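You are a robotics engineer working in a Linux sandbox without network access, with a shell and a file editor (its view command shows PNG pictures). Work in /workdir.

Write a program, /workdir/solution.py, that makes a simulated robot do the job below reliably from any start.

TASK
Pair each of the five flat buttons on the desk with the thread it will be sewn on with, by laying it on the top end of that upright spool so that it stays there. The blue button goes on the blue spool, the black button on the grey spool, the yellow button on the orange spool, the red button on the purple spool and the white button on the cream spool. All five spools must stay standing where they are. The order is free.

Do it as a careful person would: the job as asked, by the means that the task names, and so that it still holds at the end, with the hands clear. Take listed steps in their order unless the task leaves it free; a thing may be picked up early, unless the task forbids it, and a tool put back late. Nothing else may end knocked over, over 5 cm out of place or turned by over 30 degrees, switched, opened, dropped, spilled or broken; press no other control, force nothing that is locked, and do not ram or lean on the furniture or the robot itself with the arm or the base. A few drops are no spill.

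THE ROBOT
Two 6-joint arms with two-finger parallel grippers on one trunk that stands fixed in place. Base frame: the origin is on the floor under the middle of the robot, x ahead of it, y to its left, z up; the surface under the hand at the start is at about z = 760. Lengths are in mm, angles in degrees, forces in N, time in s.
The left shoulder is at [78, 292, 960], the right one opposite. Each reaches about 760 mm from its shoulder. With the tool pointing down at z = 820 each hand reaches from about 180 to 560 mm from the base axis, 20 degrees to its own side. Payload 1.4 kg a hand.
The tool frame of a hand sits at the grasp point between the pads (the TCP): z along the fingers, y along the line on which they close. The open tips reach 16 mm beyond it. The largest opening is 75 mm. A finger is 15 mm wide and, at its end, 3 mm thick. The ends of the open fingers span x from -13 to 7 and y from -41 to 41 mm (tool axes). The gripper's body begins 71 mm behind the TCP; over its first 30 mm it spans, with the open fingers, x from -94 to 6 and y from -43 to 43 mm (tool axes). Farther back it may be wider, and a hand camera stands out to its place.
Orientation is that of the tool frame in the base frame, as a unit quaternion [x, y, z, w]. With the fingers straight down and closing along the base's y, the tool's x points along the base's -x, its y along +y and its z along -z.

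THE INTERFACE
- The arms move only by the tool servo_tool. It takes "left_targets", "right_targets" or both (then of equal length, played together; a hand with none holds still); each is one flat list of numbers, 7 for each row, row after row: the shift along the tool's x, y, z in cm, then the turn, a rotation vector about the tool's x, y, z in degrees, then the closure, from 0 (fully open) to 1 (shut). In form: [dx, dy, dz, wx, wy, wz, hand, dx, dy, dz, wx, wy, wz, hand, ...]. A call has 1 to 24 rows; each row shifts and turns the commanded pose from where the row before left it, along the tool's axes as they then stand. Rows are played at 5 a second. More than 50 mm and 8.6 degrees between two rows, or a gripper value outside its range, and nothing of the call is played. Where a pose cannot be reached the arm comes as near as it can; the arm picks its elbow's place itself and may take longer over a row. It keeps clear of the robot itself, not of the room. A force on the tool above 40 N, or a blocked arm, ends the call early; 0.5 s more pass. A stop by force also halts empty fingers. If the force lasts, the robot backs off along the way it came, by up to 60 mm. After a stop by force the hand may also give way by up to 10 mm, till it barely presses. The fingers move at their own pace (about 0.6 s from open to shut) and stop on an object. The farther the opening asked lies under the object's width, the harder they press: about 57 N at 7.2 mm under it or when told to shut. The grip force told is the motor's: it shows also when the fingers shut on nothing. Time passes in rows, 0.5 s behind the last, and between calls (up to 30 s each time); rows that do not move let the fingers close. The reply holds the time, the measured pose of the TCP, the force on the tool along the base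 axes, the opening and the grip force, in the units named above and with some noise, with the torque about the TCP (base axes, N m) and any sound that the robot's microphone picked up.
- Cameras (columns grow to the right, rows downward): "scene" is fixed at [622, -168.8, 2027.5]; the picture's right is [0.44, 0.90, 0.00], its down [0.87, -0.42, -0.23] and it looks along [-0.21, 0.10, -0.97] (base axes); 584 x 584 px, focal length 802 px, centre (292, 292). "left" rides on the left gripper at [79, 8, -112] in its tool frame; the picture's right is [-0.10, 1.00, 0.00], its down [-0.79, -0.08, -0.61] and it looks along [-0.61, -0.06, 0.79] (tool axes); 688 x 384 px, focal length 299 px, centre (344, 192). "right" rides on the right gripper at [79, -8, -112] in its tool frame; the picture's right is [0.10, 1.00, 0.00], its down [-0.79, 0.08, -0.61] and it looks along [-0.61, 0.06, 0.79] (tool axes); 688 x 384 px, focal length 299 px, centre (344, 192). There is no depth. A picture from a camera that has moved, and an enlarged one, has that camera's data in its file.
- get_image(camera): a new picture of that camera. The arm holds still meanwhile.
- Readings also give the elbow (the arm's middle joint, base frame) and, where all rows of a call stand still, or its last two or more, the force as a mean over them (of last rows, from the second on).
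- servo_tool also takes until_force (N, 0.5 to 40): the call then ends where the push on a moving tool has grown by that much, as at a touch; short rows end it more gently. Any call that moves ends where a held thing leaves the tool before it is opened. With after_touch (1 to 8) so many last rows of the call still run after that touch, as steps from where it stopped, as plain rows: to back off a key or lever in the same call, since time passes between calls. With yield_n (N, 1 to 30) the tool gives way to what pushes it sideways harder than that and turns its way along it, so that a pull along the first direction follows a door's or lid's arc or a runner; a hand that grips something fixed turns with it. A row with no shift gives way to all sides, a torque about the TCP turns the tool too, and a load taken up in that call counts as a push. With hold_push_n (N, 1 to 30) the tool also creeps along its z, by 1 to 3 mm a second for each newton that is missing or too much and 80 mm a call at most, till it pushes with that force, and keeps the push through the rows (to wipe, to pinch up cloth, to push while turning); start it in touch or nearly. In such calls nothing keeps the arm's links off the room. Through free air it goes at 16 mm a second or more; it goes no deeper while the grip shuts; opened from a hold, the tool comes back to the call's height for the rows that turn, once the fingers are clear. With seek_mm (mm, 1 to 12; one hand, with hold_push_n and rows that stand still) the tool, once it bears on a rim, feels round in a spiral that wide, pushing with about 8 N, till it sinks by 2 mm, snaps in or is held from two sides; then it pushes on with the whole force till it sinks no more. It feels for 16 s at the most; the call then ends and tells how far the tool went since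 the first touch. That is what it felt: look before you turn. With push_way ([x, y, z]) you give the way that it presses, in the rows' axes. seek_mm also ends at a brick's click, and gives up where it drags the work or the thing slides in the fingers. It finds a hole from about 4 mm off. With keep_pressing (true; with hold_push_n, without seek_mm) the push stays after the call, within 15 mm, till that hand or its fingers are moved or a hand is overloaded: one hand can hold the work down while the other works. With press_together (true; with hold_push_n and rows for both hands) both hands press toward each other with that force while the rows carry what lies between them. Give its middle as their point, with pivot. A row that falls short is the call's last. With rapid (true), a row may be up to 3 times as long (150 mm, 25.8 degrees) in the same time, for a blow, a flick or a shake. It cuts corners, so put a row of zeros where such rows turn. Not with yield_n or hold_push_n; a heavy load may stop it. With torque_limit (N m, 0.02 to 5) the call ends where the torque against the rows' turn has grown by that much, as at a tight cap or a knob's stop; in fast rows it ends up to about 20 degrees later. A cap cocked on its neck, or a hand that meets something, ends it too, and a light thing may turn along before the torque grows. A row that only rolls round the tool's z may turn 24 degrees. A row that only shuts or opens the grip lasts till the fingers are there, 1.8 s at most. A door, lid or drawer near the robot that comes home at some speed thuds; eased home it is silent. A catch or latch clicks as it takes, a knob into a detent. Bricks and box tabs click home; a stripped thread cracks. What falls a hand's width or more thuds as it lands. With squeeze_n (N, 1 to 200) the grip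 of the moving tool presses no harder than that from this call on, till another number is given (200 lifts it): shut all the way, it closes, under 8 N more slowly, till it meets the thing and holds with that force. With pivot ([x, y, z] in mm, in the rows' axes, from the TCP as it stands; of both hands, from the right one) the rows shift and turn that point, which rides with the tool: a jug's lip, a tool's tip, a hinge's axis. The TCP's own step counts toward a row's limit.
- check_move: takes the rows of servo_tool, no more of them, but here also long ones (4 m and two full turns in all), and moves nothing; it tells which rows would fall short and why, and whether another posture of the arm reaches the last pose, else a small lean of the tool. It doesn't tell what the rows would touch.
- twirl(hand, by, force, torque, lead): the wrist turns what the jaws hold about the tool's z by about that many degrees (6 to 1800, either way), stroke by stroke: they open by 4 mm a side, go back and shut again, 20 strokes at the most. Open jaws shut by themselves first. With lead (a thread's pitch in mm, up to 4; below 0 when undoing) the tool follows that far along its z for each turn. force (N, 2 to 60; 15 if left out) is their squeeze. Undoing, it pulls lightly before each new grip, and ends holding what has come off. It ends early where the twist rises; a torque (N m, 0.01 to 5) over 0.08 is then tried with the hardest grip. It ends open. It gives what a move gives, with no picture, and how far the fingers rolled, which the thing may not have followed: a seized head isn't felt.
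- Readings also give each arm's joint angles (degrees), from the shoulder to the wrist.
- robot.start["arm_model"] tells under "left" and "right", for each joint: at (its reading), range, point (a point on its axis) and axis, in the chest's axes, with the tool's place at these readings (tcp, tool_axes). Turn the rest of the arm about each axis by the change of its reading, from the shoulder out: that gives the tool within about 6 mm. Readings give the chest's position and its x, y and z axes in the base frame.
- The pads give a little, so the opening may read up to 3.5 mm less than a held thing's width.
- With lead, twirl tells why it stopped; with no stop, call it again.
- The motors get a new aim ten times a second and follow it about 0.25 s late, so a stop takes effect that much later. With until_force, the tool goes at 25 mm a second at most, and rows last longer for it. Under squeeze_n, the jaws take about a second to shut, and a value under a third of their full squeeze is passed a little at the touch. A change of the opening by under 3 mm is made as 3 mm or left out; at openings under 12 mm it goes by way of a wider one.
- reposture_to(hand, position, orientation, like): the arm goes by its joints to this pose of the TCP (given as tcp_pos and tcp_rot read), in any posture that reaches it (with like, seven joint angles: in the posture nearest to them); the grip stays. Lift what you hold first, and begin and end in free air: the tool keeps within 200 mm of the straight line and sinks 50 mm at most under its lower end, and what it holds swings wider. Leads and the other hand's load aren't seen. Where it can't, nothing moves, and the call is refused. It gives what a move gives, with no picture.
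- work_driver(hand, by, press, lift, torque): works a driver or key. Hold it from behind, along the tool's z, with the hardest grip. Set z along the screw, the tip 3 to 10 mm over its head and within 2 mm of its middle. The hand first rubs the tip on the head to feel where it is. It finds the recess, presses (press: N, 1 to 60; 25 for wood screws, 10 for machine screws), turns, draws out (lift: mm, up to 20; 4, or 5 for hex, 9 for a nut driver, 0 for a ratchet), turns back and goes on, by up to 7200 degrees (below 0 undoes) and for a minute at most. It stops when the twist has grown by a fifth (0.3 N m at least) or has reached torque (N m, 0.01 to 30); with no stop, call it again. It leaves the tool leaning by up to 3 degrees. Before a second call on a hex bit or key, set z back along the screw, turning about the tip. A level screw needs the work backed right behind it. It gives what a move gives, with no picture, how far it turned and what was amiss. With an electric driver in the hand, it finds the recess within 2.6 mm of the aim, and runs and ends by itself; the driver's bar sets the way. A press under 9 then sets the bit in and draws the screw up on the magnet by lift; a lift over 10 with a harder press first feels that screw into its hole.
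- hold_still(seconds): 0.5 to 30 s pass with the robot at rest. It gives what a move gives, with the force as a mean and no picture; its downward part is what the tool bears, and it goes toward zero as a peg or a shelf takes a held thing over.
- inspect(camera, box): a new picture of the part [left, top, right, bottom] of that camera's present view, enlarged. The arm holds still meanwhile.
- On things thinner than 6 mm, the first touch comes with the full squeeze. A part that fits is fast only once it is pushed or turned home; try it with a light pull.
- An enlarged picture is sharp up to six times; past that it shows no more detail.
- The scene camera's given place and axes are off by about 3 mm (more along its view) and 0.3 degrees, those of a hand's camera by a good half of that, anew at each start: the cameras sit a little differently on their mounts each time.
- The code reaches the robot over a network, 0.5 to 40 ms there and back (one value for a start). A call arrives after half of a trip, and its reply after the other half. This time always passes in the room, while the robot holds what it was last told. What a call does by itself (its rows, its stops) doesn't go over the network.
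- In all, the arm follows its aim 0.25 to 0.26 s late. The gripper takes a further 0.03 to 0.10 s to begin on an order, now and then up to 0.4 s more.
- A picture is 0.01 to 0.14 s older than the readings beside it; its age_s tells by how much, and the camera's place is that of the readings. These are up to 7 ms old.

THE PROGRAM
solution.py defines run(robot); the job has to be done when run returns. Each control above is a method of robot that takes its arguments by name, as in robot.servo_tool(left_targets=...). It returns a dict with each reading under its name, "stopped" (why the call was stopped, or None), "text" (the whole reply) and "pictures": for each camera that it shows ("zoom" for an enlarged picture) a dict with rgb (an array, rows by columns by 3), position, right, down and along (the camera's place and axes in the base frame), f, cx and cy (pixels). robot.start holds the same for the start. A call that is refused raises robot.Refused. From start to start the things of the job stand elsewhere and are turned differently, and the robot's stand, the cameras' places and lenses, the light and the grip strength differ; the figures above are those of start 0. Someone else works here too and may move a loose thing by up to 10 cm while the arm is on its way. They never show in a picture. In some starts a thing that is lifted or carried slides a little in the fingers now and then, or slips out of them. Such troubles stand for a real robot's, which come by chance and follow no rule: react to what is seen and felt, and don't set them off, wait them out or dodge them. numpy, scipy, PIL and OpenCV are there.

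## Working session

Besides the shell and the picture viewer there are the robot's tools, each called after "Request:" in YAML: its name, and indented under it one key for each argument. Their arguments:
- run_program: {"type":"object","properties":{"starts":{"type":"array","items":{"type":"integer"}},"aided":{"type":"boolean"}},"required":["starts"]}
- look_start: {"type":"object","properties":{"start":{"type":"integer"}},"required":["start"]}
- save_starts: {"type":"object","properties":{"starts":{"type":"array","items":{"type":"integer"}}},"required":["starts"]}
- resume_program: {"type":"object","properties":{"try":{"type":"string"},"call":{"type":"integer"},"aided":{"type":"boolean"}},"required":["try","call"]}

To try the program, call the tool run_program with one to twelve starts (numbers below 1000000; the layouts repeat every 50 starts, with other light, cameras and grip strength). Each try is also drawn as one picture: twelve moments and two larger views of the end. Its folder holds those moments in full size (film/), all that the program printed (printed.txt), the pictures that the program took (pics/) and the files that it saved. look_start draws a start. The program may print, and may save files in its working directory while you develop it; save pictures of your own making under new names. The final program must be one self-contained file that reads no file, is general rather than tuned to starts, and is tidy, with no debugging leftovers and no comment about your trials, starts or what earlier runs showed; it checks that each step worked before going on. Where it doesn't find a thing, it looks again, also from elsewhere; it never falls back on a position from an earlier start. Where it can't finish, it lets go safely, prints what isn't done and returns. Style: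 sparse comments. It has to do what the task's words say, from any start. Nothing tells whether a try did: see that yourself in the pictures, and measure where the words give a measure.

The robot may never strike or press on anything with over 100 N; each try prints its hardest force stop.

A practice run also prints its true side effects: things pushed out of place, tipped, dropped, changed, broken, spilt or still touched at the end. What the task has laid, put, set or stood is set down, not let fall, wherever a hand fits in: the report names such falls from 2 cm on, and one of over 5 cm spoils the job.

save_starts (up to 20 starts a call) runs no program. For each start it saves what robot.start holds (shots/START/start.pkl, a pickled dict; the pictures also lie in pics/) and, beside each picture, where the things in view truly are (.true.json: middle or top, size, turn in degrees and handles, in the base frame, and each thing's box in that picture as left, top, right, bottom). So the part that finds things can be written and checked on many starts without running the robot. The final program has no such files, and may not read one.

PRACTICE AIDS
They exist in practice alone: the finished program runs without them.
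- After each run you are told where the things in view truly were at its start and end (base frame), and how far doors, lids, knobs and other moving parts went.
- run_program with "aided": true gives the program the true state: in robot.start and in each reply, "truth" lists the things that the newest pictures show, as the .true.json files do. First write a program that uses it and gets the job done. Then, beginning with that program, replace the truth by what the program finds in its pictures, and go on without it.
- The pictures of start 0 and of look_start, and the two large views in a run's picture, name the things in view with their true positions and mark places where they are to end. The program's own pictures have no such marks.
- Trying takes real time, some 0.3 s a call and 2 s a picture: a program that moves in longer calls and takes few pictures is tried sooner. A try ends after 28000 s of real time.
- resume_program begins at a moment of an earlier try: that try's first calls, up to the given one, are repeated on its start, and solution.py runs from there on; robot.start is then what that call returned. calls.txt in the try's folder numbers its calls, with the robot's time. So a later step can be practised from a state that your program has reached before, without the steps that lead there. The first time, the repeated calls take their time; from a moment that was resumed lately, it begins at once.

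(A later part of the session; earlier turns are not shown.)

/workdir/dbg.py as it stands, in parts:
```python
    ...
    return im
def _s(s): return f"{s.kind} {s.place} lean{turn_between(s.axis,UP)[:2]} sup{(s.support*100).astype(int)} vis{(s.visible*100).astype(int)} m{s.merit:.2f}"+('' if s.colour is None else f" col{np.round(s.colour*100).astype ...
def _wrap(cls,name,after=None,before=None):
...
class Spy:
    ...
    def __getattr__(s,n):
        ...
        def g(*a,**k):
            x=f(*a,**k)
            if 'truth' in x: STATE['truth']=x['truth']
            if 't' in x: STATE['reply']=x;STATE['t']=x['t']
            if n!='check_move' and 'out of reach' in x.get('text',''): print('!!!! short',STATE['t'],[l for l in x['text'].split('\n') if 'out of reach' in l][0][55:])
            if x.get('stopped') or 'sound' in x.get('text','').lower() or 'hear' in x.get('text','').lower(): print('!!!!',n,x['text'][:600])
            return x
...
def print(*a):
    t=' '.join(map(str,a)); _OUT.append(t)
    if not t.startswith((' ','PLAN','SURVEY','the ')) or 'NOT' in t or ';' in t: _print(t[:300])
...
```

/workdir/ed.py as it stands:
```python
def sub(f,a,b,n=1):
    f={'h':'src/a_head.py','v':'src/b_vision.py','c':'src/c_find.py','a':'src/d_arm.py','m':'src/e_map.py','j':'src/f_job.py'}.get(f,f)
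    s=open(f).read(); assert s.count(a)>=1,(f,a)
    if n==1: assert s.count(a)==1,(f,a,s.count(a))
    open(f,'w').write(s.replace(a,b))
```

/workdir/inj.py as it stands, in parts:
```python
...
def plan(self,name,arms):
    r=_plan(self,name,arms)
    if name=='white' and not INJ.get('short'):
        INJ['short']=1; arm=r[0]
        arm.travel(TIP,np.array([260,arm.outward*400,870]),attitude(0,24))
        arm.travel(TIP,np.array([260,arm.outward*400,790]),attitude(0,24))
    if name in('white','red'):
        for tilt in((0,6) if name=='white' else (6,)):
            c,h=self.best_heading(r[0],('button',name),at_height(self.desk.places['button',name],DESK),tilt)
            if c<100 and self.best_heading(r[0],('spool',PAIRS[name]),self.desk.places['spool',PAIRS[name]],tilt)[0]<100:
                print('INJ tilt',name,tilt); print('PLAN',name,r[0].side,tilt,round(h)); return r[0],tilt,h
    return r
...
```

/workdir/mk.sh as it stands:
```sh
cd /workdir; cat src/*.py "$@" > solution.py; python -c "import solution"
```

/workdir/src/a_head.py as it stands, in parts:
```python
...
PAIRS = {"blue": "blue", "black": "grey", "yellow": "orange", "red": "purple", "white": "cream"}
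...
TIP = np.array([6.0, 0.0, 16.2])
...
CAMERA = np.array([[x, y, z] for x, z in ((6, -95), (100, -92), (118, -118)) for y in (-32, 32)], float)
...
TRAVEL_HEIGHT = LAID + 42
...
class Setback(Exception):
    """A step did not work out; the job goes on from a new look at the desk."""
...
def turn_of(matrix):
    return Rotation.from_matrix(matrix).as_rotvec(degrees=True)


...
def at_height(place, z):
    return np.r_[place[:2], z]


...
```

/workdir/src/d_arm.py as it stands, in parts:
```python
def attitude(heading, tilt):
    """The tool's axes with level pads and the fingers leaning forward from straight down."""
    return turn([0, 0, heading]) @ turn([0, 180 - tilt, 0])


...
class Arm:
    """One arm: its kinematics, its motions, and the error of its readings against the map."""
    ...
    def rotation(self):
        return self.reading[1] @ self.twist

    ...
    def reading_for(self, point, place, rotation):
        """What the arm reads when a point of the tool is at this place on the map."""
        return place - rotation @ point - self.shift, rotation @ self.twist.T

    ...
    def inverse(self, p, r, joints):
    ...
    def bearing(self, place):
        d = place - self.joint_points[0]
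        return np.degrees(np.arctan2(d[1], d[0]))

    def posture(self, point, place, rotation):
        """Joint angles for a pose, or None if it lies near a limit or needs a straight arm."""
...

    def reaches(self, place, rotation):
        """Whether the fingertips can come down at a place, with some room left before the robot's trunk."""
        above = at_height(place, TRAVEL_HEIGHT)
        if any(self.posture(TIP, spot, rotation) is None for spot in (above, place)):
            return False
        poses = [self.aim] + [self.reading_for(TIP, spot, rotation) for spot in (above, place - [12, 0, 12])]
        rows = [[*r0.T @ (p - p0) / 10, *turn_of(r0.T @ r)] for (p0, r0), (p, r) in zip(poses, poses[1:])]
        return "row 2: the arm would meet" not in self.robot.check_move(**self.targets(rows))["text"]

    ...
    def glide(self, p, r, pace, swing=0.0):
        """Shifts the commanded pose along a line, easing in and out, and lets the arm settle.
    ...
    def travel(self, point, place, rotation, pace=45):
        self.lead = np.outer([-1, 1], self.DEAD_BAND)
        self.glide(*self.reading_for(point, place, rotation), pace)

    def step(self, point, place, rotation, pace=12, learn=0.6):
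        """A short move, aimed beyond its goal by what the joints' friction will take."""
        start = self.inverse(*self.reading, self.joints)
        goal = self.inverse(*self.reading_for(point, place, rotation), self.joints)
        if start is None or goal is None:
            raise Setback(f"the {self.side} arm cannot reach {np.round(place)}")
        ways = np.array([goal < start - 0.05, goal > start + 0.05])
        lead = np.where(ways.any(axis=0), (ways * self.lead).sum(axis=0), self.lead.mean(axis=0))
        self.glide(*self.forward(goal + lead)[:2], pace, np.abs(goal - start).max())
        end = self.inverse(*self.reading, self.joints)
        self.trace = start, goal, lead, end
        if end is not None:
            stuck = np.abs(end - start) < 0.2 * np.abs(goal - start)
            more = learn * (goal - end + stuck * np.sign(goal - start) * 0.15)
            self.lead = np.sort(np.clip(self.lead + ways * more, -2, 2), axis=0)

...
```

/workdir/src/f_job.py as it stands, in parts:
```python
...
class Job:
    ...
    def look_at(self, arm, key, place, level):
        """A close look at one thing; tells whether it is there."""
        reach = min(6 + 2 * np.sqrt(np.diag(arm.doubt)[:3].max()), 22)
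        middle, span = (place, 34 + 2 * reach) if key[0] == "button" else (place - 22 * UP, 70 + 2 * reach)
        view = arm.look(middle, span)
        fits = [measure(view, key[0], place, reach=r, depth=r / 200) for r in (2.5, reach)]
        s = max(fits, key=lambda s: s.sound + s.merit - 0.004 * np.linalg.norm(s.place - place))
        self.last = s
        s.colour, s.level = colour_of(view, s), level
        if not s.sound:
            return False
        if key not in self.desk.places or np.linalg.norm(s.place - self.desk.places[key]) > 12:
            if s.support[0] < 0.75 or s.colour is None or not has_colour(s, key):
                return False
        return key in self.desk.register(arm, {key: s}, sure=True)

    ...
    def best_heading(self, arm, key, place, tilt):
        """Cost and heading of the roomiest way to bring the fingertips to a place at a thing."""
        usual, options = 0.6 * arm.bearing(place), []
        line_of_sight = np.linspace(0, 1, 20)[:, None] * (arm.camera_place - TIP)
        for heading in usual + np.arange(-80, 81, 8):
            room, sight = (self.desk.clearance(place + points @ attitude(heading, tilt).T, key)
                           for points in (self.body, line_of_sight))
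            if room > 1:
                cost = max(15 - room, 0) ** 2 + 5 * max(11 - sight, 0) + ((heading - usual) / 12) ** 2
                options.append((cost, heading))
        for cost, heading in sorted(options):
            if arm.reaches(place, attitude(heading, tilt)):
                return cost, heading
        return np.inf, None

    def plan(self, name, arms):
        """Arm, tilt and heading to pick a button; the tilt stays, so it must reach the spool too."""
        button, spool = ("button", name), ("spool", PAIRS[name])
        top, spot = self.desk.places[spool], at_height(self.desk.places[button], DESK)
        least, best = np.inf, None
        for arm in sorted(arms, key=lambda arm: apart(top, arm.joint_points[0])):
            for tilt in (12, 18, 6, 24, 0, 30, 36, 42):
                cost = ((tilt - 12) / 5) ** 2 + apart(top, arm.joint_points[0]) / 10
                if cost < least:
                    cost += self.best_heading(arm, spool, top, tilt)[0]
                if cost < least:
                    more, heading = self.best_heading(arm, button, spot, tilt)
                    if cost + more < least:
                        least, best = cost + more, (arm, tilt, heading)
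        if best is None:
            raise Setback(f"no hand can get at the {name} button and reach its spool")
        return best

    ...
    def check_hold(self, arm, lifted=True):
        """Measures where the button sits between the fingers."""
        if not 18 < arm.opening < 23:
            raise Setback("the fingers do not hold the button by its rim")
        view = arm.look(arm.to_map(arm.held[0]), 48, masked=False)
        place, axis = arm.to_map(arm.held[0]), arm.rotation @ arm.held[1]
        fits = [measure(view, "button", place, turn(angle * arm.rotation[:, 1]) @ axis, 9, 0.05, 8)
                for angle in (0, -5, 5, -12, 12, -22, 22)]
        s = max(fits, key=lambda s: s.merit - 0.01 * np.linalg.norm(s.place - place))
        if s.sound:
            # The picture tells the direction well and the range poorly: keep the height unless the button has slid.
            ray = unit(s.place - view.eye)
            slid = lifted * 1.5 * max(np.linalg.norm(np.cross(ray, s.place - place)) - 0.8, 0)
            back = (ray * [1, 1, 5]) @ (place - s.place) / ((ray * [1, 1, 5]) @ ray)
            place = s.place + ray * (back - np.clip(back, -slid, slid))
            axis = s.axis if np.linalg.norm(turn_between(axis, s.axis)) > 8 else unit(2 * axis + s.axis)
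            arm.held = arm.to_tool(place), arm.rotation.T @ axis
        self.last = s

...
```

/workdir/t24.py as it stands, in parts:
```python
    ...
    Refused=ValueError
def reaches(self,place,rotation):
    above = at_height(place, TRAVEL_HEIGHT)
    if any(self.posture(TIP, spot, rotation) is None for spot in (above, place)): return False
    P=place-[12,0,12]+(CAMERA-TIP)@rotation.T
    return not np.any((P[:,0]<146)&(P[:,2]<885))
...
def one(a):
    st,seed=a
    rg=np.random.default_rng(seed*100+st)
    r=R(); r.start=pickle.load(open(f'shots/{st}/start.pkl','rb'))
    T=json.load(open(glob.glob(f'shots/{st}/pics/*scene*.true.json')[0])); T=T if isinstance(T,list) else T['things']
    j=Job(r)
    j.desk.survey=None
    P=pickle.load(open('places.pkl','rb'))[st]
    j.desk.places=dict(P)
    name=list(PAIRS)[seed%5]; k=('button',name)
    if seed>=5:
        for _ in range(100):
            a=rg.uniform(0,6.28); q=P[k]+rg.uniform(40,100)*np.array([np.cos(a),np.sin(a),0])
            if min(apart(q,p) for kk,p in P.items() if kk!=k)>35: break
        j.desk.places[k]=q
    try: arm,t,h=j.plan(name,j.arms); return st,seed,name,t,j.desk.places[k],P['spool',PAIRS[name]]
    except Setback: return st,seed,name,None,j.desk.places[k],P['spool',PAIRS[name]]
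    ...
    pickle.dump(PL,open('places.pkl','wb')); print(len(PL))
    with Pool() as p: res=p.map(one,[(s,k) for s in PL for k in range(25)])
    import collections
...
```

```bash
cd /workdir && python - <<'E'
from ed import sub
sub('a','''    def reaches(self, place, rotation):
        """Whether the fingertips can come down at a place, with some room left before the robot's trunk."""
        above = at_height(place, TRAVEL_HEIGHT)
        if any(self.posture(TIP, spot, rotation) is None for spot in (above, place)):
            return False
        poses = [self.aim] + [self.reading_for(TIP, spot, rotation) for spot in (above, place - [12, 0, 12])]
''','''    def strain(self, place, rotation):
        """The cost of coming down at a place: the straighter the arm, the less exactly it moves."""
        postures = [self.posture(TIP, spot, rotation) for spot in (at_height(place, TRAVEL_HEIGHT), place)]
        if any(joints is None for joints in postures):
            return np.inf
        return (max(50 - min(joints[2] for joints in postures), 0) / 4) ** 2

    def clears_trunk(self, place, rotation):
        spots = at_height(place, TRAVEL_HEIGHT), place - [12, 0, 12]
        poses = [self.aim] + [self.reading_for(TIP, spot, rotation) for spot in spots]
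''')
sub('j','''        for cost, heading in sorted(options):
            if arm.reaches(place, attitude(heading, tilt)):
                return cost, heading
        return np.inf, None
''','''        least, best = np.inf, None
        for cost, heading in sorted(options):
            if cost < least:
                cost += arm.strain(place, attitude(heading, tilt))
            if cost < least and arm.clears_trunk(place, attitude(heading, tilt)):
                least, best = cost, heading
        return least, best
''')
s=open('t24.py').read()
a=s.index('def reaches'); b=s.index('def one')
s=s[:a]+'''def clears(self,place,rotation):
    P=place-[12,0,12]+(CAMERA-TIP)@rotation.T
    return not np.any((P[:,0]<146)&(P[:,2]<872))
Arm.clears_trunk=clears
'''+s[b:]
s=s.replace("try: arm,t,h=j.plan(name,j.arms); return st,seed,name,t,j.desk.places[k],P['spool',PAIRS[name]]","""try:
        arm,t,h=j.plan(name,j.arms); sp=P['spool',PAIRS[name]]; h2=j.best_heading(arm,('spool',PAIRS[name]),sp,t)[1]
        return st,seed,name,t,j.desk.places[k],sp,arm.posture(TIP,at_height(sp,TRAVEL_HEIGHT),attitude(h2,t))[2],h-0.6*arm.bearing(j.desk.places[k]),h2-0.6*arm.bearing(sp)""")
s=s.replace("range(25)","range(10)")
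s+='''    ok=[r for r in res if r[3] is not None]
    print('elbow',np.sort([r[6] for r in ok])[:25].round()); print(np.sort(np.abs([r[7] for r in ok]))[-25:].round(),np.sort(np.abs([r[8] for r in ok]))[-25:].round())
'''
open('t24.py','w').write(s)
E
time OMP_NUM_THREADS=1 python t24.py
```

```text
30
Counter({12: 62, 18: 45, 24: 20, 30: 11, 36: 5, 42: 4, 0: 3})
Counter({12: 59, 18: 46, 24: 17, 0: 7, 30: 6, 42: 5, 6: 5, 36: 4, None: 1})
(2, 6, 'black') [ 476. -179.] [ 506. -152.]
elbow [41. 42. 42. 43. 43. 43. 43. 43. 43. 43. 43. 43. 44. 44. 44. 44. 44. 44.
 44. 45. 46. 46. 46. 46. 46.]
[24. 24. 24. 24. 24. 32. 32. 32. 32. 32. 32. 40. 40. 40. 40. 40. 40. 48.
 48. 48. 48. 48. 48. 48. 64.] [ 0.  0.  0.  0.  0.  0.  0.  8.  8.  8.  8.  8.  8.  8.  8.  8.  8.  8.
  8.  8.  8. 16. 16. 16. 16.]
real	1m10.993s
user	2m7.326s
sys	0m0.924s
```

```bash
cd /workdir && python - <<'E'
from ed import sub
sub('a','        self.trace = start, goal, lead, end\n','')
sub('j','        self.last = s\n        s.colour','        s.colour')
sub('j','        self.last = s\n','')
s=open('inj.py').read()
s=s.replace("np.array([260,arm.outward*400,870]),attitude(0,24)","np.array([270,arm.outward*420,870]),attitude(0,30)").replace("np.array([260,arm.outward*400,790]),attitude(0,24)","np.array([270,arm.outward*420,780]),attitude(0,30)")
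s=s.replace("if c<100 and","if c<30 and").replace("tilt)[0]<100","tilt)[0]<12").replace("print('INJ tilt',name,tilt); ","")
open('inj.py','w').write(s)
sub('dbg.py',"print('!!!!',n,x['text'][:600])","print('!!!!',n,STATE['t'],x.get('stopped'),[l for l in x['text'].split('\\n') if 'sound' in l.lower() or 'hear' in l.lower()])")
E
cat > mk.py <<'E'
import sys,glob
parts=[open(f).read().strip('\n') for f in sorted(glob.glob('src/*.py'))]
s='\n\n\n'.join(parts)+'\n'
if sys.argv[1:]:
    def ins(after,line):
        global s
        assert s.count(after)==1,after
        s=s.replace(after,after+line)
    ins("        end = self.inverse(*self.reading, self.joints)\n","        self.trace = start, goal, lead, end\n")
    ins("s.merit - 0.004 * np.linalg.norm(s.place - place))\n","        self.last = s\n")
    ins("s.merit - 0.01 * np.linalg.norm(s.place - place))\n","        self.last = s\n")
    for f in sys.argv[1:]: s+='\n\n'+open(f).read()
open('solution.py','w').write(s)
E
echo 'cd /workdir; python mk.py "$@"; python -c "import solution"' > mk.sh; sh mk.sh dbg.py inj.py
```

```text
(no output)
```

Request:
run_program:
  starts: [59,52,70,73,54,66]
  aided: true

```text
start 59: the program ran to its end; ended at 475 s after 465 calls; force stops 0; side effects: none; picture: runs/020_start59/film.png
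truly, at the start (base frame, mm): button middle [324.0, -286.0, 762.0], turned 59.0 degrees; thread spool middle [479.0, -292.0, 789.0], turned 41.0 degrees; button middle [350.0, -173.0, 762.0], turned -14.0 degrees; thread spool middle [486.0, -204.0, 789.0], turned 36.0 degrees; button middle [402.0, -151.0, 762.0], turned -10.0 degrees; thread spool middle [539.0, -112.0, 789.0], turned 69.0 degrees; button middle [392.0, 60.0, 762.0], turned 133.0 degrees; thread spool middle [502.0, 69.0, 789.0], turned -110.0 degrees; button middle [315.0, 211.0, 762.0], turned -36.0 degrees; thread spool middle [484.0, 207.0, 789.0], turned 25.0 degrees; sewing thread middle [635.0, -318.0, 760.0]; wrist strap middle [626.0, -480.0, 762.0]; pair of shorts middle [717.0, -96.0, 766.0], its own corners [[639.0, 37.0, 761.0], [625.0, 41.0, 761.0], [655.0, -321.0, 762.0], [605.0, -198.0, 762.0]], 56% lying open
truly, at the end (base frame, mm): button middle [479.0, -292.0, 820.0], turned 58.0 degrees; thread spool middle [479.0, -292.0, 789.0], turned 41.0 degrees; button middle [484.0, -205.0, 820.0], turned -19.0 degrees; thread spool middle [486.0, -204.0, 789.0], turned 36.0 degrees; button middle [539.0, -113.0, 820.0], turned -12.0 degrees; thread spool middle [539.0, -112.0, 789.0], turned 69.0 degrees; button middle [502.0, 67.0, 820.0], turned 138.0 degrees; thread spool middle [502.0, 69.0, 789.0], turned -110.0 degrees; button middle [484.0, 206.0, 820.0], turned -64.0 degrees; thread spool middle [484.0, 207.0, 789.0], turned 25.0 degrees; wrist strap middle [626.0, -480.0, 762.0]
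!!!! servo_tool 44.7 None ['heard: thud']
INJ drop at [ 410.9 -287.4  862. ]
blue button: the fingers do not hold the button by its rim
INJ refuse; coming in again
INJ refuse; coming in again
INJ refuse; coming in again
INJ refuse; coming in again
black button: INJ refuse
INJ spool map moved to [506.4 -49.1 818. ]
the orange spool has moved; coming in again
!!!! short 302.9 n: row 3 (row 3: the arm would meet the robot's body; short by 9.0 mm and 0.0 degrees)
end real 589 t 469.3

start 52: the program ran to its end; ended at 468 s after 506 calls; force stops 0; side effects: none; picture: runs/020_start52/film.png
truly, at the start (base frame, mm): button middle [438.0, -200.0, 762.0], turned -135.0 degrees; thread spool middle [497.0, -212.0, 789.0], turned -44.0 degrees; button middle [447.0, -116.0, 762.0], turned 108.0 degrees; thread spool middle [509.0, -154.0, 789.0], turned -169.0 degrees; button middle [443.0, -36.0, 762.0], turned -44.0 degrees; thread spool middle [494.0, 1.0, 789.0], turned 79.0 degrees; button middle [381.0, 156.0, 762.0], turned -81.0 degrees; thread spool middle [504.0, 149.0, 789.0], turned 165.0 degrees; button middle [339.0, 297.0, 762.0], turned -95.0 degrees; thread spool middle [497.0, 268.0, 789.0], turned -151.0 degrees; wrist strap middle [626.0, -430.0, 762.0]
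truly, at the end (base frame, mm): button middle [497.0, -214.0, 820.0], turned -121.0 degrees; thread spool middle [497.0, -212.0, 789.0], turned -44.0 degrees; button middle [508.0, -154.0, 820.0], turned 87.0 degrees; thread spool middle [509.0, -154.0, 789.0], turned -169.0 degrees; button middle [493.0, 1.0, 820.0], turned -44.0 degrees; thread spool middle [494.0, 1.0, 789.0], turned 79.0 degrees; button middle [504.0, 150.0, 820.0], turned -77.0 degrees; thread spool middle [504.0, 149.0, 789.0], turned 165.0 degrees; button middle [496.0, 268.0, 820.0], turned -98.0 degrees; thread spool middle [497.0, 268.0, 789.0], turned -151.0 degrees
!!!! servo_tool 45.2 None ['heard: thud']
INJ drop at [ 447.8 -201.5  863.8]
blue button: the fingers do not hold the button by its rim
INJ refuse; coming in again
INJ refuse; coming in again
INJ refuse; coming in again
INJ refuse; coming in again
black button: INJ refuse
INJ spool map moved to [484.7 -39.6 818. ]
the orange spool has moved; coming in again
!!!! short 281.1 n: row 3 (row 3: the arm would meet the robot's body; short by 16.0 mm and 0.0 degrees)
white button: the left arm did not get there: out of reach
end real 581 t 462.9

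start 70: the program ran to its end; ended at 475 s after 517 calls; force stops 0; side effects: button was dropped, not set down; picture: runs/020_start70/film.png
truly, at the start (base frame, mm): button middle [431.0, -235.0, 762.0], turned 21.0 degrees; thread spool middle [494.0, -222.0, 789.0], turned -114.0 degrees; button middle [432.0, -115.0, 762.0], turned -58.0 degrees; thread spool middle [467.0, -159.0, 789.0], turned -146.0 degrees; button middle [310.0, -94.0, 762.0], turned 143.0 degrees; thread spool middle [490.0, 14.0, 789.0], turned -14.0 degrees; button middle [397.0, 159.0, 762.0], turned -169.0 degrees; thread spool middle [485.0, 95.0, 789.0], turned -80.0 degrees; button middle [306.0, 269.0, 762.0], turned 94.0 degrees; thread spool middle [457.0, 291.0, 789.0], turned -10.0 degrees; wrist strap middle [626.0, -430.0, 762.0]; charging cable plug middle [675.0, -448.0, 763.0], turned -54.0 degrees; power bank middle [711.0, -515.0, 772.0], turned -101.0 degrees; sewing thread middle [635.0, -268.0, 760.0]
truly, at the end (base frame, mm): button middle [494.0, -222.0, 820.0], turned 21.0 degrees; thread spool middle [494.0, -222.0, 789.0], turned -114.0 degrees; button middle [467.0, -158.0, 820.0], turned -112.0 degrees; thread spool middle [467.0, -159.0, 789.0], turned -146.0 degrees; button middle [491.0, 14.0, 820.0], turned 160.0 degrees; thread spool middle [490.0, 14.0, 789.0], turned -14.0 degrees; button middle [484.0, 95.0, 820.0], turned -171.0 degrees; thread spool middle [485.0, 95.0, 789.0], turned -80.0 degrees; button middle [456.0, 290.0, 820.0], turned 99.0 degrees; thread spool middle [457.0, 291.0, 789.0], turned -10.0 degrees; wrist strap middle [626.0, -430.0, 762.0]
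!!!! servo_tool 44.3 None ['heard: thud']
INJ drop at [ 457.4 -227.6  863.4]
blue button: the fingers do not hold the button by its rim
INJ refuse; coming in again
INJ refuse; coming in again
INJ refuse; coming in again
INJ refuse; coming in again
black button: INJ refuse
INJ spool map moved to [454.5  22.6 818. ]
the orange spool has moved; coming in again
!!!! short 278.9 n: row 3 (row 3: the arm would meet the robot's body; short by 10.0 mm and 0.0 degrees)
end real 582 t 469.3

start 73: the program ran to its end; ended at 477 s after 493 calls; force stops 0; side effects: button was dropped, not set down; picture: runs/020_start73/film.png
truly, at the start (base frame, mm): button middle [481.0, -218.0, 762.0], turned 46.0 degrees; thread spool middle [543.0, -199.0, 789.0], turned 29.0 degrees; button middle [405.0, -133.0, 762.0], turned -83.0 degrees; thread spool middle [510.0, -75.0, 789.0], turned -134.0 degrees; button middle [428.0, -48.0, 762.0], turned 102.0 degrees; thread spool middle [583.0, 19.0, 789.0], turned 121.0 degrees; button middle [421.0, 178.0, 762.0], turned 60.0 degrees; thread spool middle [553.0, 137.0, 789.0], turned 66.0 degrees; button middle [450.0, 312.0, 762.0], turned 25.0 degrees; thread spool middle [504.0, 313.0, 789.0], turned -59.0 degrees
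truly, at the end (base frame, mm): button middle [544.0, -200.0, 820.0], turned 38.0 degrees; thread spool middle [543.0, -199.0, 789.0], turned 29.0 degrees; button middle [510.0, -75.0, 820.0], turned -83.0 degrees; thread spool middle [510.0, -75.0, 789.0], turned -134.0 degrees; button middle [584.0, 18.0, 820.0], turned 111.0 degrees; thread spool middle [583.0, 19.0, 789.0], turned 121.0 degrees; button middle [552.0, 137.0, 820.0], turned 61.0 degrees; thread spool middle [553.0, 137.0, 789.0], turned 66.0 degrees; button middle [504.0, 313.0, 820.0], turned 26.0 degrees; thread spool middle [504.0, 313.0, 789.0], turned -59.0 degrees
!!!! servo_tool 43.7 None ['heard: thud']
INJ drop at [ 503.4 -210.9  865.1]
blue button: the fingers do not hold the button by its rim
INJ refuse; coming in again
INJ refuse; coming in again
INJ refuse; coming in again
INJ refuse; coming in again
black button: INJ refuse
INJ spool map moved to [546.6 111.7 818. ]
the orange spool is not where it was; coming in again
!!!! short 296.0 n: row 3 (row 3: the arm would meet the robot's body; short by 16.0 mm and 0.0 degrees)
end real 611 t 472.0

start 54: the program ran to its end; ended at 712 s after 640 calls; force stops 0; side effects: button tipped; button was dropped, not set down; picture: runs/020_start54/film.png
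truly, at the start (base frame, mm): button middle [444.0, -210.0, 762.0], turned 53.0 degrees; thread spool middle [479.0, -231.0, 789.0], turned 152.0 degrees; button middle [410.0, -140.0, 762.0], turned -18.0 degrees; thread spool middle [468.0, -107.0, 789.0], turned -29.0 degrees; button middle [415.0, -67.0, 762.0], turned -154.0 degrees; thread spool middle [499.0, -37.0, 789.0], turned -173.0 degrees; button middle [402.0, 118.0, 762.0], turned -76.0 degrees; thread spool middle [475.0, 148.0, 789.0], turned -128.0 degrees; button middle [433.0, 271.0, 762.0], turned 98.0 degrees; thread spool middle [466.0, 226.0, 789.0], turned -22.0 degrees; wrist strap middle [626.0, -430.0, 762.0]
truly, at the end (base frame, mm): button middle [468.0, -222.0, 771.0], turned 53.0 degrees; thread spool middle [479.0, -231.0, 789.0], turned 152.0 degrees; button middle [467.0, -107.0, 820.0], turned -34.0 degrees; thread spool middle [468.0, -107.0, 789.0], turned -29.0 degrees; button middle [499.0, -37.0, 820.0], turned -171.0 degrees; thread spool middle [499.0, -37.0, 789.0], turned -173.0 degrees; button middle [475.0, 148.0, 820.0], turned -55.0 degrees; thread spool middle [475.0, 148.0, 789.0], turned -128.0 degrees; button middle [466.0, 225.0, 820.0], turned 29.0 degrees; thread spool middle [466.0, 226.0, 789.0], turned -22.0 degrees
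INJ drop at [ 458.1 -213.5  864.9]
blue button: the fingers do not hold the button by its rim
INJ refuse; coming in again
INJ refuse; coming in again
INJ refuse; coming in again
INJ refuse; coming in again
black button: INJ refuse
INJ spool map moved to [ 497.4 -121.8  818. ]
the orange spool has moved; coming in again
!!!! short 277.3 n: row 3 (row 3: the arm would meet the robot's body; short by 14.0 mm and 0.0 degrees)
blue button: the blue button is not where it was
blue button: the blue button cannot be found
blue button: the blue button cannot be found
blue button: the blue button cannot be found
the blue button is NOT on the blue spool
end real 772 t 708.0

start 66: the program ran to its end; ended at 520 s after 546 calls; force stops 0; side effects: button was dropped, not set down; picture: runs/020_start66/film.png
truly, at the start (base frame, mm): button middle [471.0, -196.0, 762.0], turned -125.0 degrees; thread spool middle [550.0, -217.0, 789.0], turned -1.0 degrees; button middle [397.0, -89.0, 762.0], turned -148.0 degrees; thread spool middle [530.0, -87.0, 789.0], turned -123.0 degrees; button middle [450.0, -50.0, 762.0], turned -90.0 degrees; thread spool middle [584.0, 50.0, 789.0], turned -132.0 degrees; button middle [455.0, 165.0, 762.0], turned 40.0 degrees; thread spool middle [517.0, 176.0, 789.0], turned 71.0 degrees; button middle [494.0, 254.0, 762.0], turned 67.0 degrees; thread spool middle [520.0, 284.0, 789.0], turned 99.0 degrees; sewing thread middle [685.0, -268.0, 760.0]; wrist strap middle [676.0, -430.0, 762.0]
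truly, at the end (base frame, mm): button middle [552.0, -217.0, 820.0], turned -103.0 degrees; thread spool middle [550.0, -217.0, 789.0], turned -1.0 degrees; button middle [530.0, -88.0, 820.0], turned -149.0 degrees; thread spool middle [530.0, -87.0, 789.0], turned -123.0 degrees; button middle [582.0, 49.0, 820.0], turned -80.0 degrees; thread spool middle [584.0, 50.0, 789.0], turned -132.0 degrees; button middle [517.0, 176.0, 820.0], turned 82.0 degrees; thread spool middle [517.0, 176.0, 789.0], turned 71.0 degrees; button middle [520.0, 285.0, 820.0], turned 37.0 degrees; thread spool middle [520.0, 284.0, 789.0], turned 99.0 degrees
!!!! servo_tool 45.2 None ['heard: thud']
INJ drop at [ 521.1 -202.6  865.1]
blue button: the fingers do not hold the button by its rim
INJ refuse; coming in again
INJ refuse; coming in again
INJ refuse; coming in again
INJ refuse; coming in again
black button: INJ refuse
INJ spool map moved to [568.4  12.9 818. ]
the orange spool has moved; coming in again
!!!! short 302.5 n: row 3 (row 3: the arm would meet the robot's body; short by 21.0 mm and 0.0 degrees)
white button: the left arm did not get there: out of reach
black button: the black button is not where it was
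end real 643 t 515.9
```

```bash
cd /workdir && sh mk.sh && wc solution.py && awk 'length>120{print FILENAME":"FNR": "length}' solution.py; python -m pyflakes solution.py 2>/dev/null; grep -n "#" solution.py | cut -c1-170; sed -n '/^class Arm/,/^class Desk/p' solution.py | sed -n 85,205p
```

```text
 1155  7057 57475 solution.py
15:# Brightness, redness and yellowness against the grey desk, as logarithms.
28:# A button's place is its middle, a spool's the middle of its top end.
33:# Outlines: circles as (radius, height), +1 / -1 if paler / darker inside, number of edge samples.
41:# Corners in the tool frame; a finger's y counts outward from its pad. TIP lies between the lowest two.
51:GRIP_HEIGHT = 1.1  # of a button's middle over fingertips that rest on the desk
166:    spread: np.ndarray  # covariance of the place and of the axis' two tilts
167:    support: np.ndarray  # for each outline, the share of its visible part that lies on an edge
172:    level: float = None  # the height at which it must be
213:    # Shadows change the brightness alone, so a change of hue counts for more.
277:    mix = np.float32(4 / 3 * np.eye(3) - 1 / 3)  # the same weighting of hue as in find_edges
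306:    if kind == "spool" and 0.4 < s.support[2] < 0.9:  # the foot may lie farther off than the first pass reached
371:        share = (0.1, 0.45)  # glare only ever makes a button paler
463:        self.lead = np.outer([-1, 1], self.DEAD_BAND)  # by how much each joint trails, going down and up
465:        self.mount_shift = np.zeros(3)  # the camera's true place less its given one, in the tool frame
466:        self.held = None  # place and axis of the held button in the tool frame
467:        self.grip = None  # its key, and the place and tilt at which it was picked
468:        self.adrift = False  # a move fell short, so the commanded pose is known only roughly
565:        self.doubt[:3, :3] += 2.0 ** 2 * np.outer(sideways, sideways)  # play in the first joint
813:                # To brush a button on the desk does no harm; to brush a spool topples it.
833:        self.confirmed = set()  # laid buttons that a hand has seen since anything was last handled
836:    # Looking
907:    # Planning
945:    # Handling
970:            # The picture tells the direction well and the range poorly: keep the height unless the button has slid.
985:        # The middle of the strip of the leaning pads that is level with the button's rim.
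        return np.degrees(np.arctan2(d[1], d[0]))

    def posture(self, point, place, rotation):
        """Joint angles for a pose, or None if it lies near a limit or needs a straight arm."""
        seed = np.array([-self.outward * self.bearing(place), 25, 95, 30, 90, 0])
        joints = self.inverse(*self.reading_for(point, place, rotation), seed)
        if joints is None or joints[2] < 32 or np.any(np.abs(joints - self.limits.mean(axis=1))
                                                      > np.ptp(self.limits, axis=1) / 2 - 4):
            return None
        return joints

    def strain(self, place, rotation):
        """The cost of coming down at a place: the straighter the arm, the less exactly it moves."""
        postures = [self.posture(TIP, spot, rotation) for spot in (at_height(place, TRAVEL_HEIGHT), place)]
        if any(joints is None for joints in postures):
            return np.inf
        return (max(50 - min(joints[2] for joints in postures), 0) / 4) ** 2

    def clears_trunk(self, place, rotation):
        spots = at_height(place, TRAVEL_HEIGHT), place - [12, 0, 12]
        poses = [self.aim] + [self.reading_for(TIP, spot, rotation) for spot in spots]
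        rows = [[*r0.T @ (p - p0) / 10, *turn_of(r0.T @ r)] for (p0, r0), (p, r) in zip(poses, poses[1:])]
        return "row 2: the arm would meet" not in self.robot.check_move(**self.targets(rows))["text"]

    def targets(self, rows):
        closure = np.clip(1 - self.gap / FULL_OPENING, 0, 1)
        return {f"{self.side}_targets": [float(value) for row in rows for value in (*row, closure)]}

    def play(self, rows, aim, **options):
        before = self.reading
        reply = self.robot.servo_tool(**self.targets(rows), **options)
        self.take_reading(reply)
        self.aim, self.parked = aim, False
        if reply["stopped"] or "out of reach" in reply["text"]:
            self.aim, self.adrift = self.reading, True
        moved = np.linalg.norm(self.reading[0] - before[0])
        turned = np.linalg.norm(turn_of(self.reading[1] @ before[1].T))
        sideways = unit(np.cross(UP, self.reading[0] - self.joint_points[0]))
        drift, swivel = 0.25 + 0.02 * moved + 0.06 * turned, 0.15 + 0.004 * moved + 0.03 * turned
        self.doubt = self.doubt + np.diag([drift ** 2] * 3 + [swivel ** 2] * 3)
        self.doubt[:3, :3] += 2.0 ** 2 * np.outer(sideways, sideways)  # play in the first joint
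        cap = np.minimum(self.MOST_DOUBT / np.sqrt(np.diag(self.doubt)), 1)
        self.doubt *= np.outer(cap, cap)
        if reply["stopped"] or np.linalg.norm(self.aim[0] - aim[0]) > 20:
            raise Setback(f"the {self.side} arm did not get there: {reply['stopped'] or 'out of reach'}")

    def glide(self, p, r, pace, swing=0.0):
        """Shifts the commanded pose along a line, easing in and out, and lets the arm settle.

        pace is in mm a row; swing is the largest joint turn, which slows a nearly straight arm down.
        """
        p0, r0 = self.aim
        spin = turn_of(r0.T @ r)
        count = int(np.ceil(1.5 * max(np.linalg.norm(p - p0) / pace, np.linalg.norm(spin) / 8, 6 * swing / pace, 0.1)))
        rest = [[0] * 6] * (2 if pace < 30 else 4)
        if count + len(rest) > 24:
            self.glide((p0 + p) / 2, r0 @ turn(spin / 2), pace, swing / 2)
            return self.glide(p, r, pace, swing / 2)
        s = np.linspace(0, 1, count + 1)
        s = s * s * (3 - 2 * s)
        rows = [[*(r0 @ turn(spin * a)).T @ (p - p0) * (b - a) / 10, *spin * (b - a)] for a, b in zip(s, s[1:])]
        self.play(rows + rest, (p, r))

    def travel(self, point, place, rotation, pace=45):
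        self.lead = np.outer([-1, 1], self.DEAD_BAND)
        self.glide(*self.reading_for(point, place, rotation), pace)

    def step(self, point, place, rotation, pace=12, learn=0.6):
        """A short move, aimed beyond its goal by what the joints' friction will take."""
        start = self.inverse(*self.reading, self.joints)
        goal = self.inverse(*self.reading_for(point, place, rotation), self.joints)
        if start is None or goal is None:
            raise Setback(f"the {self.side} arm cannot reach {np.round(place)}")
        ways = np.array([goal < start - 0.05, goal > start + 0.05])
        lead = np.where(ways.any(axis=0), (ways * self.lead).sum(axis=0), self.lead.mean(axis=0))
        self.glide(*self.forward(goal + lead)[:2], pace, np.abs(goal - start).max())
        end = self.inverse(*self.reading, self.joints)
        if end is not None:
            stuck = np.abs(end - start) < 0.2 * np.abs(goal - start)
            more = learn * (goal - end + stuck * np.sign(goal - start) * 0.15)
            self.lead = np.sort(np.clip(self.lead + ways * more, -2, 2), axis=0)

    def touch_down(self, point, place, rotation):
        """Lowers the hand in short steps until the desk stops it, then eases the pressure."""
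        self.step(point, place + 3 * UP, rotation, learn=0)
        for depth in (0, 2.5, 5, 7.5, 10):
            before = self.reading[0][2]
            self.step(point, place - depth * UP, rotation, learn=0)
            stalled = before - self.reading[0][2] < 1 and (self.to_map(point) - place)[2] < 0.6 * depth - 0.5
            if depth >= 5 and stalled and self.upthrust > 3.5:
                break
        self.step(point, np.r_[place[:2], self.to_map(point)[2] - 1.2], rotation, learn=0)

    def set_gap(self, gap, **options):
        self.gap = gap
        self.play([[0] * 6] * 2, self.aim, **options)

    def rise(self):
        """Lifts the fingers to where they clear the spools: straight up, as far as the arm's reach allows."""
        tip = self.to_map(TIP)
        if tip[2] < TRAVEL_HEIGHT - 12:
            for back in (0, 0.01, 0.02, 0.04, 0.08):
                goal = at_height(tip + back * (self.joint_points[0] - tip), TRAVEL_HEIGHT)
                joints = self.inverse(*self.reading_for(TIP, goal, self.rotation), self.joints)
                if joints is not None and joints[2] > 22:
                    break
            self.step(TIP, goal, self.rotation, pace=20, learn=0)

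    def park(self):
        if not self.parked:
            self.rise()
            self.gap = FULL_OPENING
            tip = self.to_map(TIP)
            if tip[2] < 900 and abs(tip[1]) < 400:
                self.travel(TIP, np.r_[tip[:2] + 0.2 * (self.joint_points[0] - tip)[:2], 910], self.rotation)
            self.travel(TIP, np.array([225, 500 * self.outward, 960]), attitude(50 * self.outward, 0))
            self.parked = True
            if self.adrift:
                self.take_reading(self.robot.reposture_to(
                    hand=self.side, position=self.aim[0].tolist(), like=np.insert(self.joints, 2, 0).tolist(),
                    orientation=Rotation.from_matrix(self.aim[1]).as_quat().tolist()))
```

```bash
cd /workdir && python - <<'E'
from ed import sub
sub('a','''    def clears_trunk(self, place, rotation):
''','''    def clears_trunk(self, place, rotation):
        """Asks the robot whether the hand can come down at a place, with some room to spare."""
''')
sub('a','''    def travel(self, point, place, rotation, pace=45):
        self.lead = np.outer([-1, 1], self.DEAD_BAND)
        self.glide(*self.reading_for(point, place, rotation), pace)
''','''    def travel(self, point, place, rotation):
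        self.lead = np.outer([-1, 1], self.DEAD_BAND)
        self.glide(*self.reading_for(point, place, rotation), pace=45)
''')
sub('a','''        if reply["stopped"] or np.linalg.norm(self.aim[0] - aim[0]) > 20:
            raise Setback(f"the {self.side} arm did not get there: {reply['stopped'] or 'out of reach'}")
''','''        if reply["stopped"] or np.linalg.norm(self.aim[0] - aim[0]) > 20:
            raise Setback(f"the {self.side} arm did not get there: {reply['stopped'] or 'out of reach'}")
''')
sub('a','''        moved = np.linalg.norm(self.reading[0] - before[0])
        turned = np.linalg.norm(turn_of(self.reading[1] @ before[1].T))
        sideways''','''        self.add_doubt(before)
        if reply["stopped"] or np.linalg.norm(self.aim[0] - aim[0]) > 20:
            raise Setback(f"the {self.side} arm did not get there: {reply['stopped'] or 'out of reach'}")

    def add_doubt(self, before):
        """The error of the readings changes with the posture."""
        moved = np.linalg.norm(self.reading[0] - before[0])
        turned = np.linalg.norm(turn_of(self.reading[1] @ before[1].T))
        sideways''')
sub('a','''        self.doubt *= np.outer(cap, cap)
        if reply["stopped"] or np.linalg.norm(self.aim[0] - aim[0]) > 20:
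            raise Setback(f"the {self.side} arm did not get there: {reply['stopped'] or 'out of reach'}")
''','''        self.doubt *= np.outer(cap, cap)
''')
E
sh mk.sh && sed -n '/    def play/,/    def glide/p' solution.py && grep -n "truth\|pickle\|open(\|trace\|self.last" solution.py; cp -r src src_021; md5sum solution.py
```

```text
    def play(self, rows, aim, **options):
        before = self.reading
        reply = self.robot.servo_tool(**self.targets(rows), **options)
        self.take_reading(reply)
        self.aim, self.parked = aim, False
        if reply["stopped"] or "out of reach" in reply["text"]:
            self.aim, self.adrift = self.reading, True
        self.add_doubt(before)
        if reply["stopped"] or np.linalg.norm(self.aim[0] - aim[0]) > 20:
            raise Setback(f"the {self.side} arm did not get there: {reply['stopped'] or 'out of reach'}")

    def add_doubt(self, before):
        """The error of the readings changes with the posture."""
        moved = np.linalg.norm(self.reading[0] - before[0])
        turned = np.linalg.norm(turn_of(self.reading[1] @ before[1].T))
        sideways = unit(np.cross(UP, self.reading[0] - self.joint_points[0]))
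        drift, swivel = 0.25 + 0.02 * moved + 0.06 * turned, 0.15 + 0.004 * moved + 0.03 * turned
        self.doubt = self.doubt + np.diag([drift ** 2] * 3 + [swivel ** 2] * 3)
        self.doubt[:3, :3] += 2.0 ** 2 * np.outer(sideways, sideways)  # play in the first joint
        cap = np.minimum(self.MOST_DOUBT / np.sqrt(np.diag(self.doubt)), 1)
        self.doubt *= np.outer(cap, cap)

    def glide(self, p, r, pace, swing=0.0):
26ad1b8b678315af7d502922f333f390  solution.py
```

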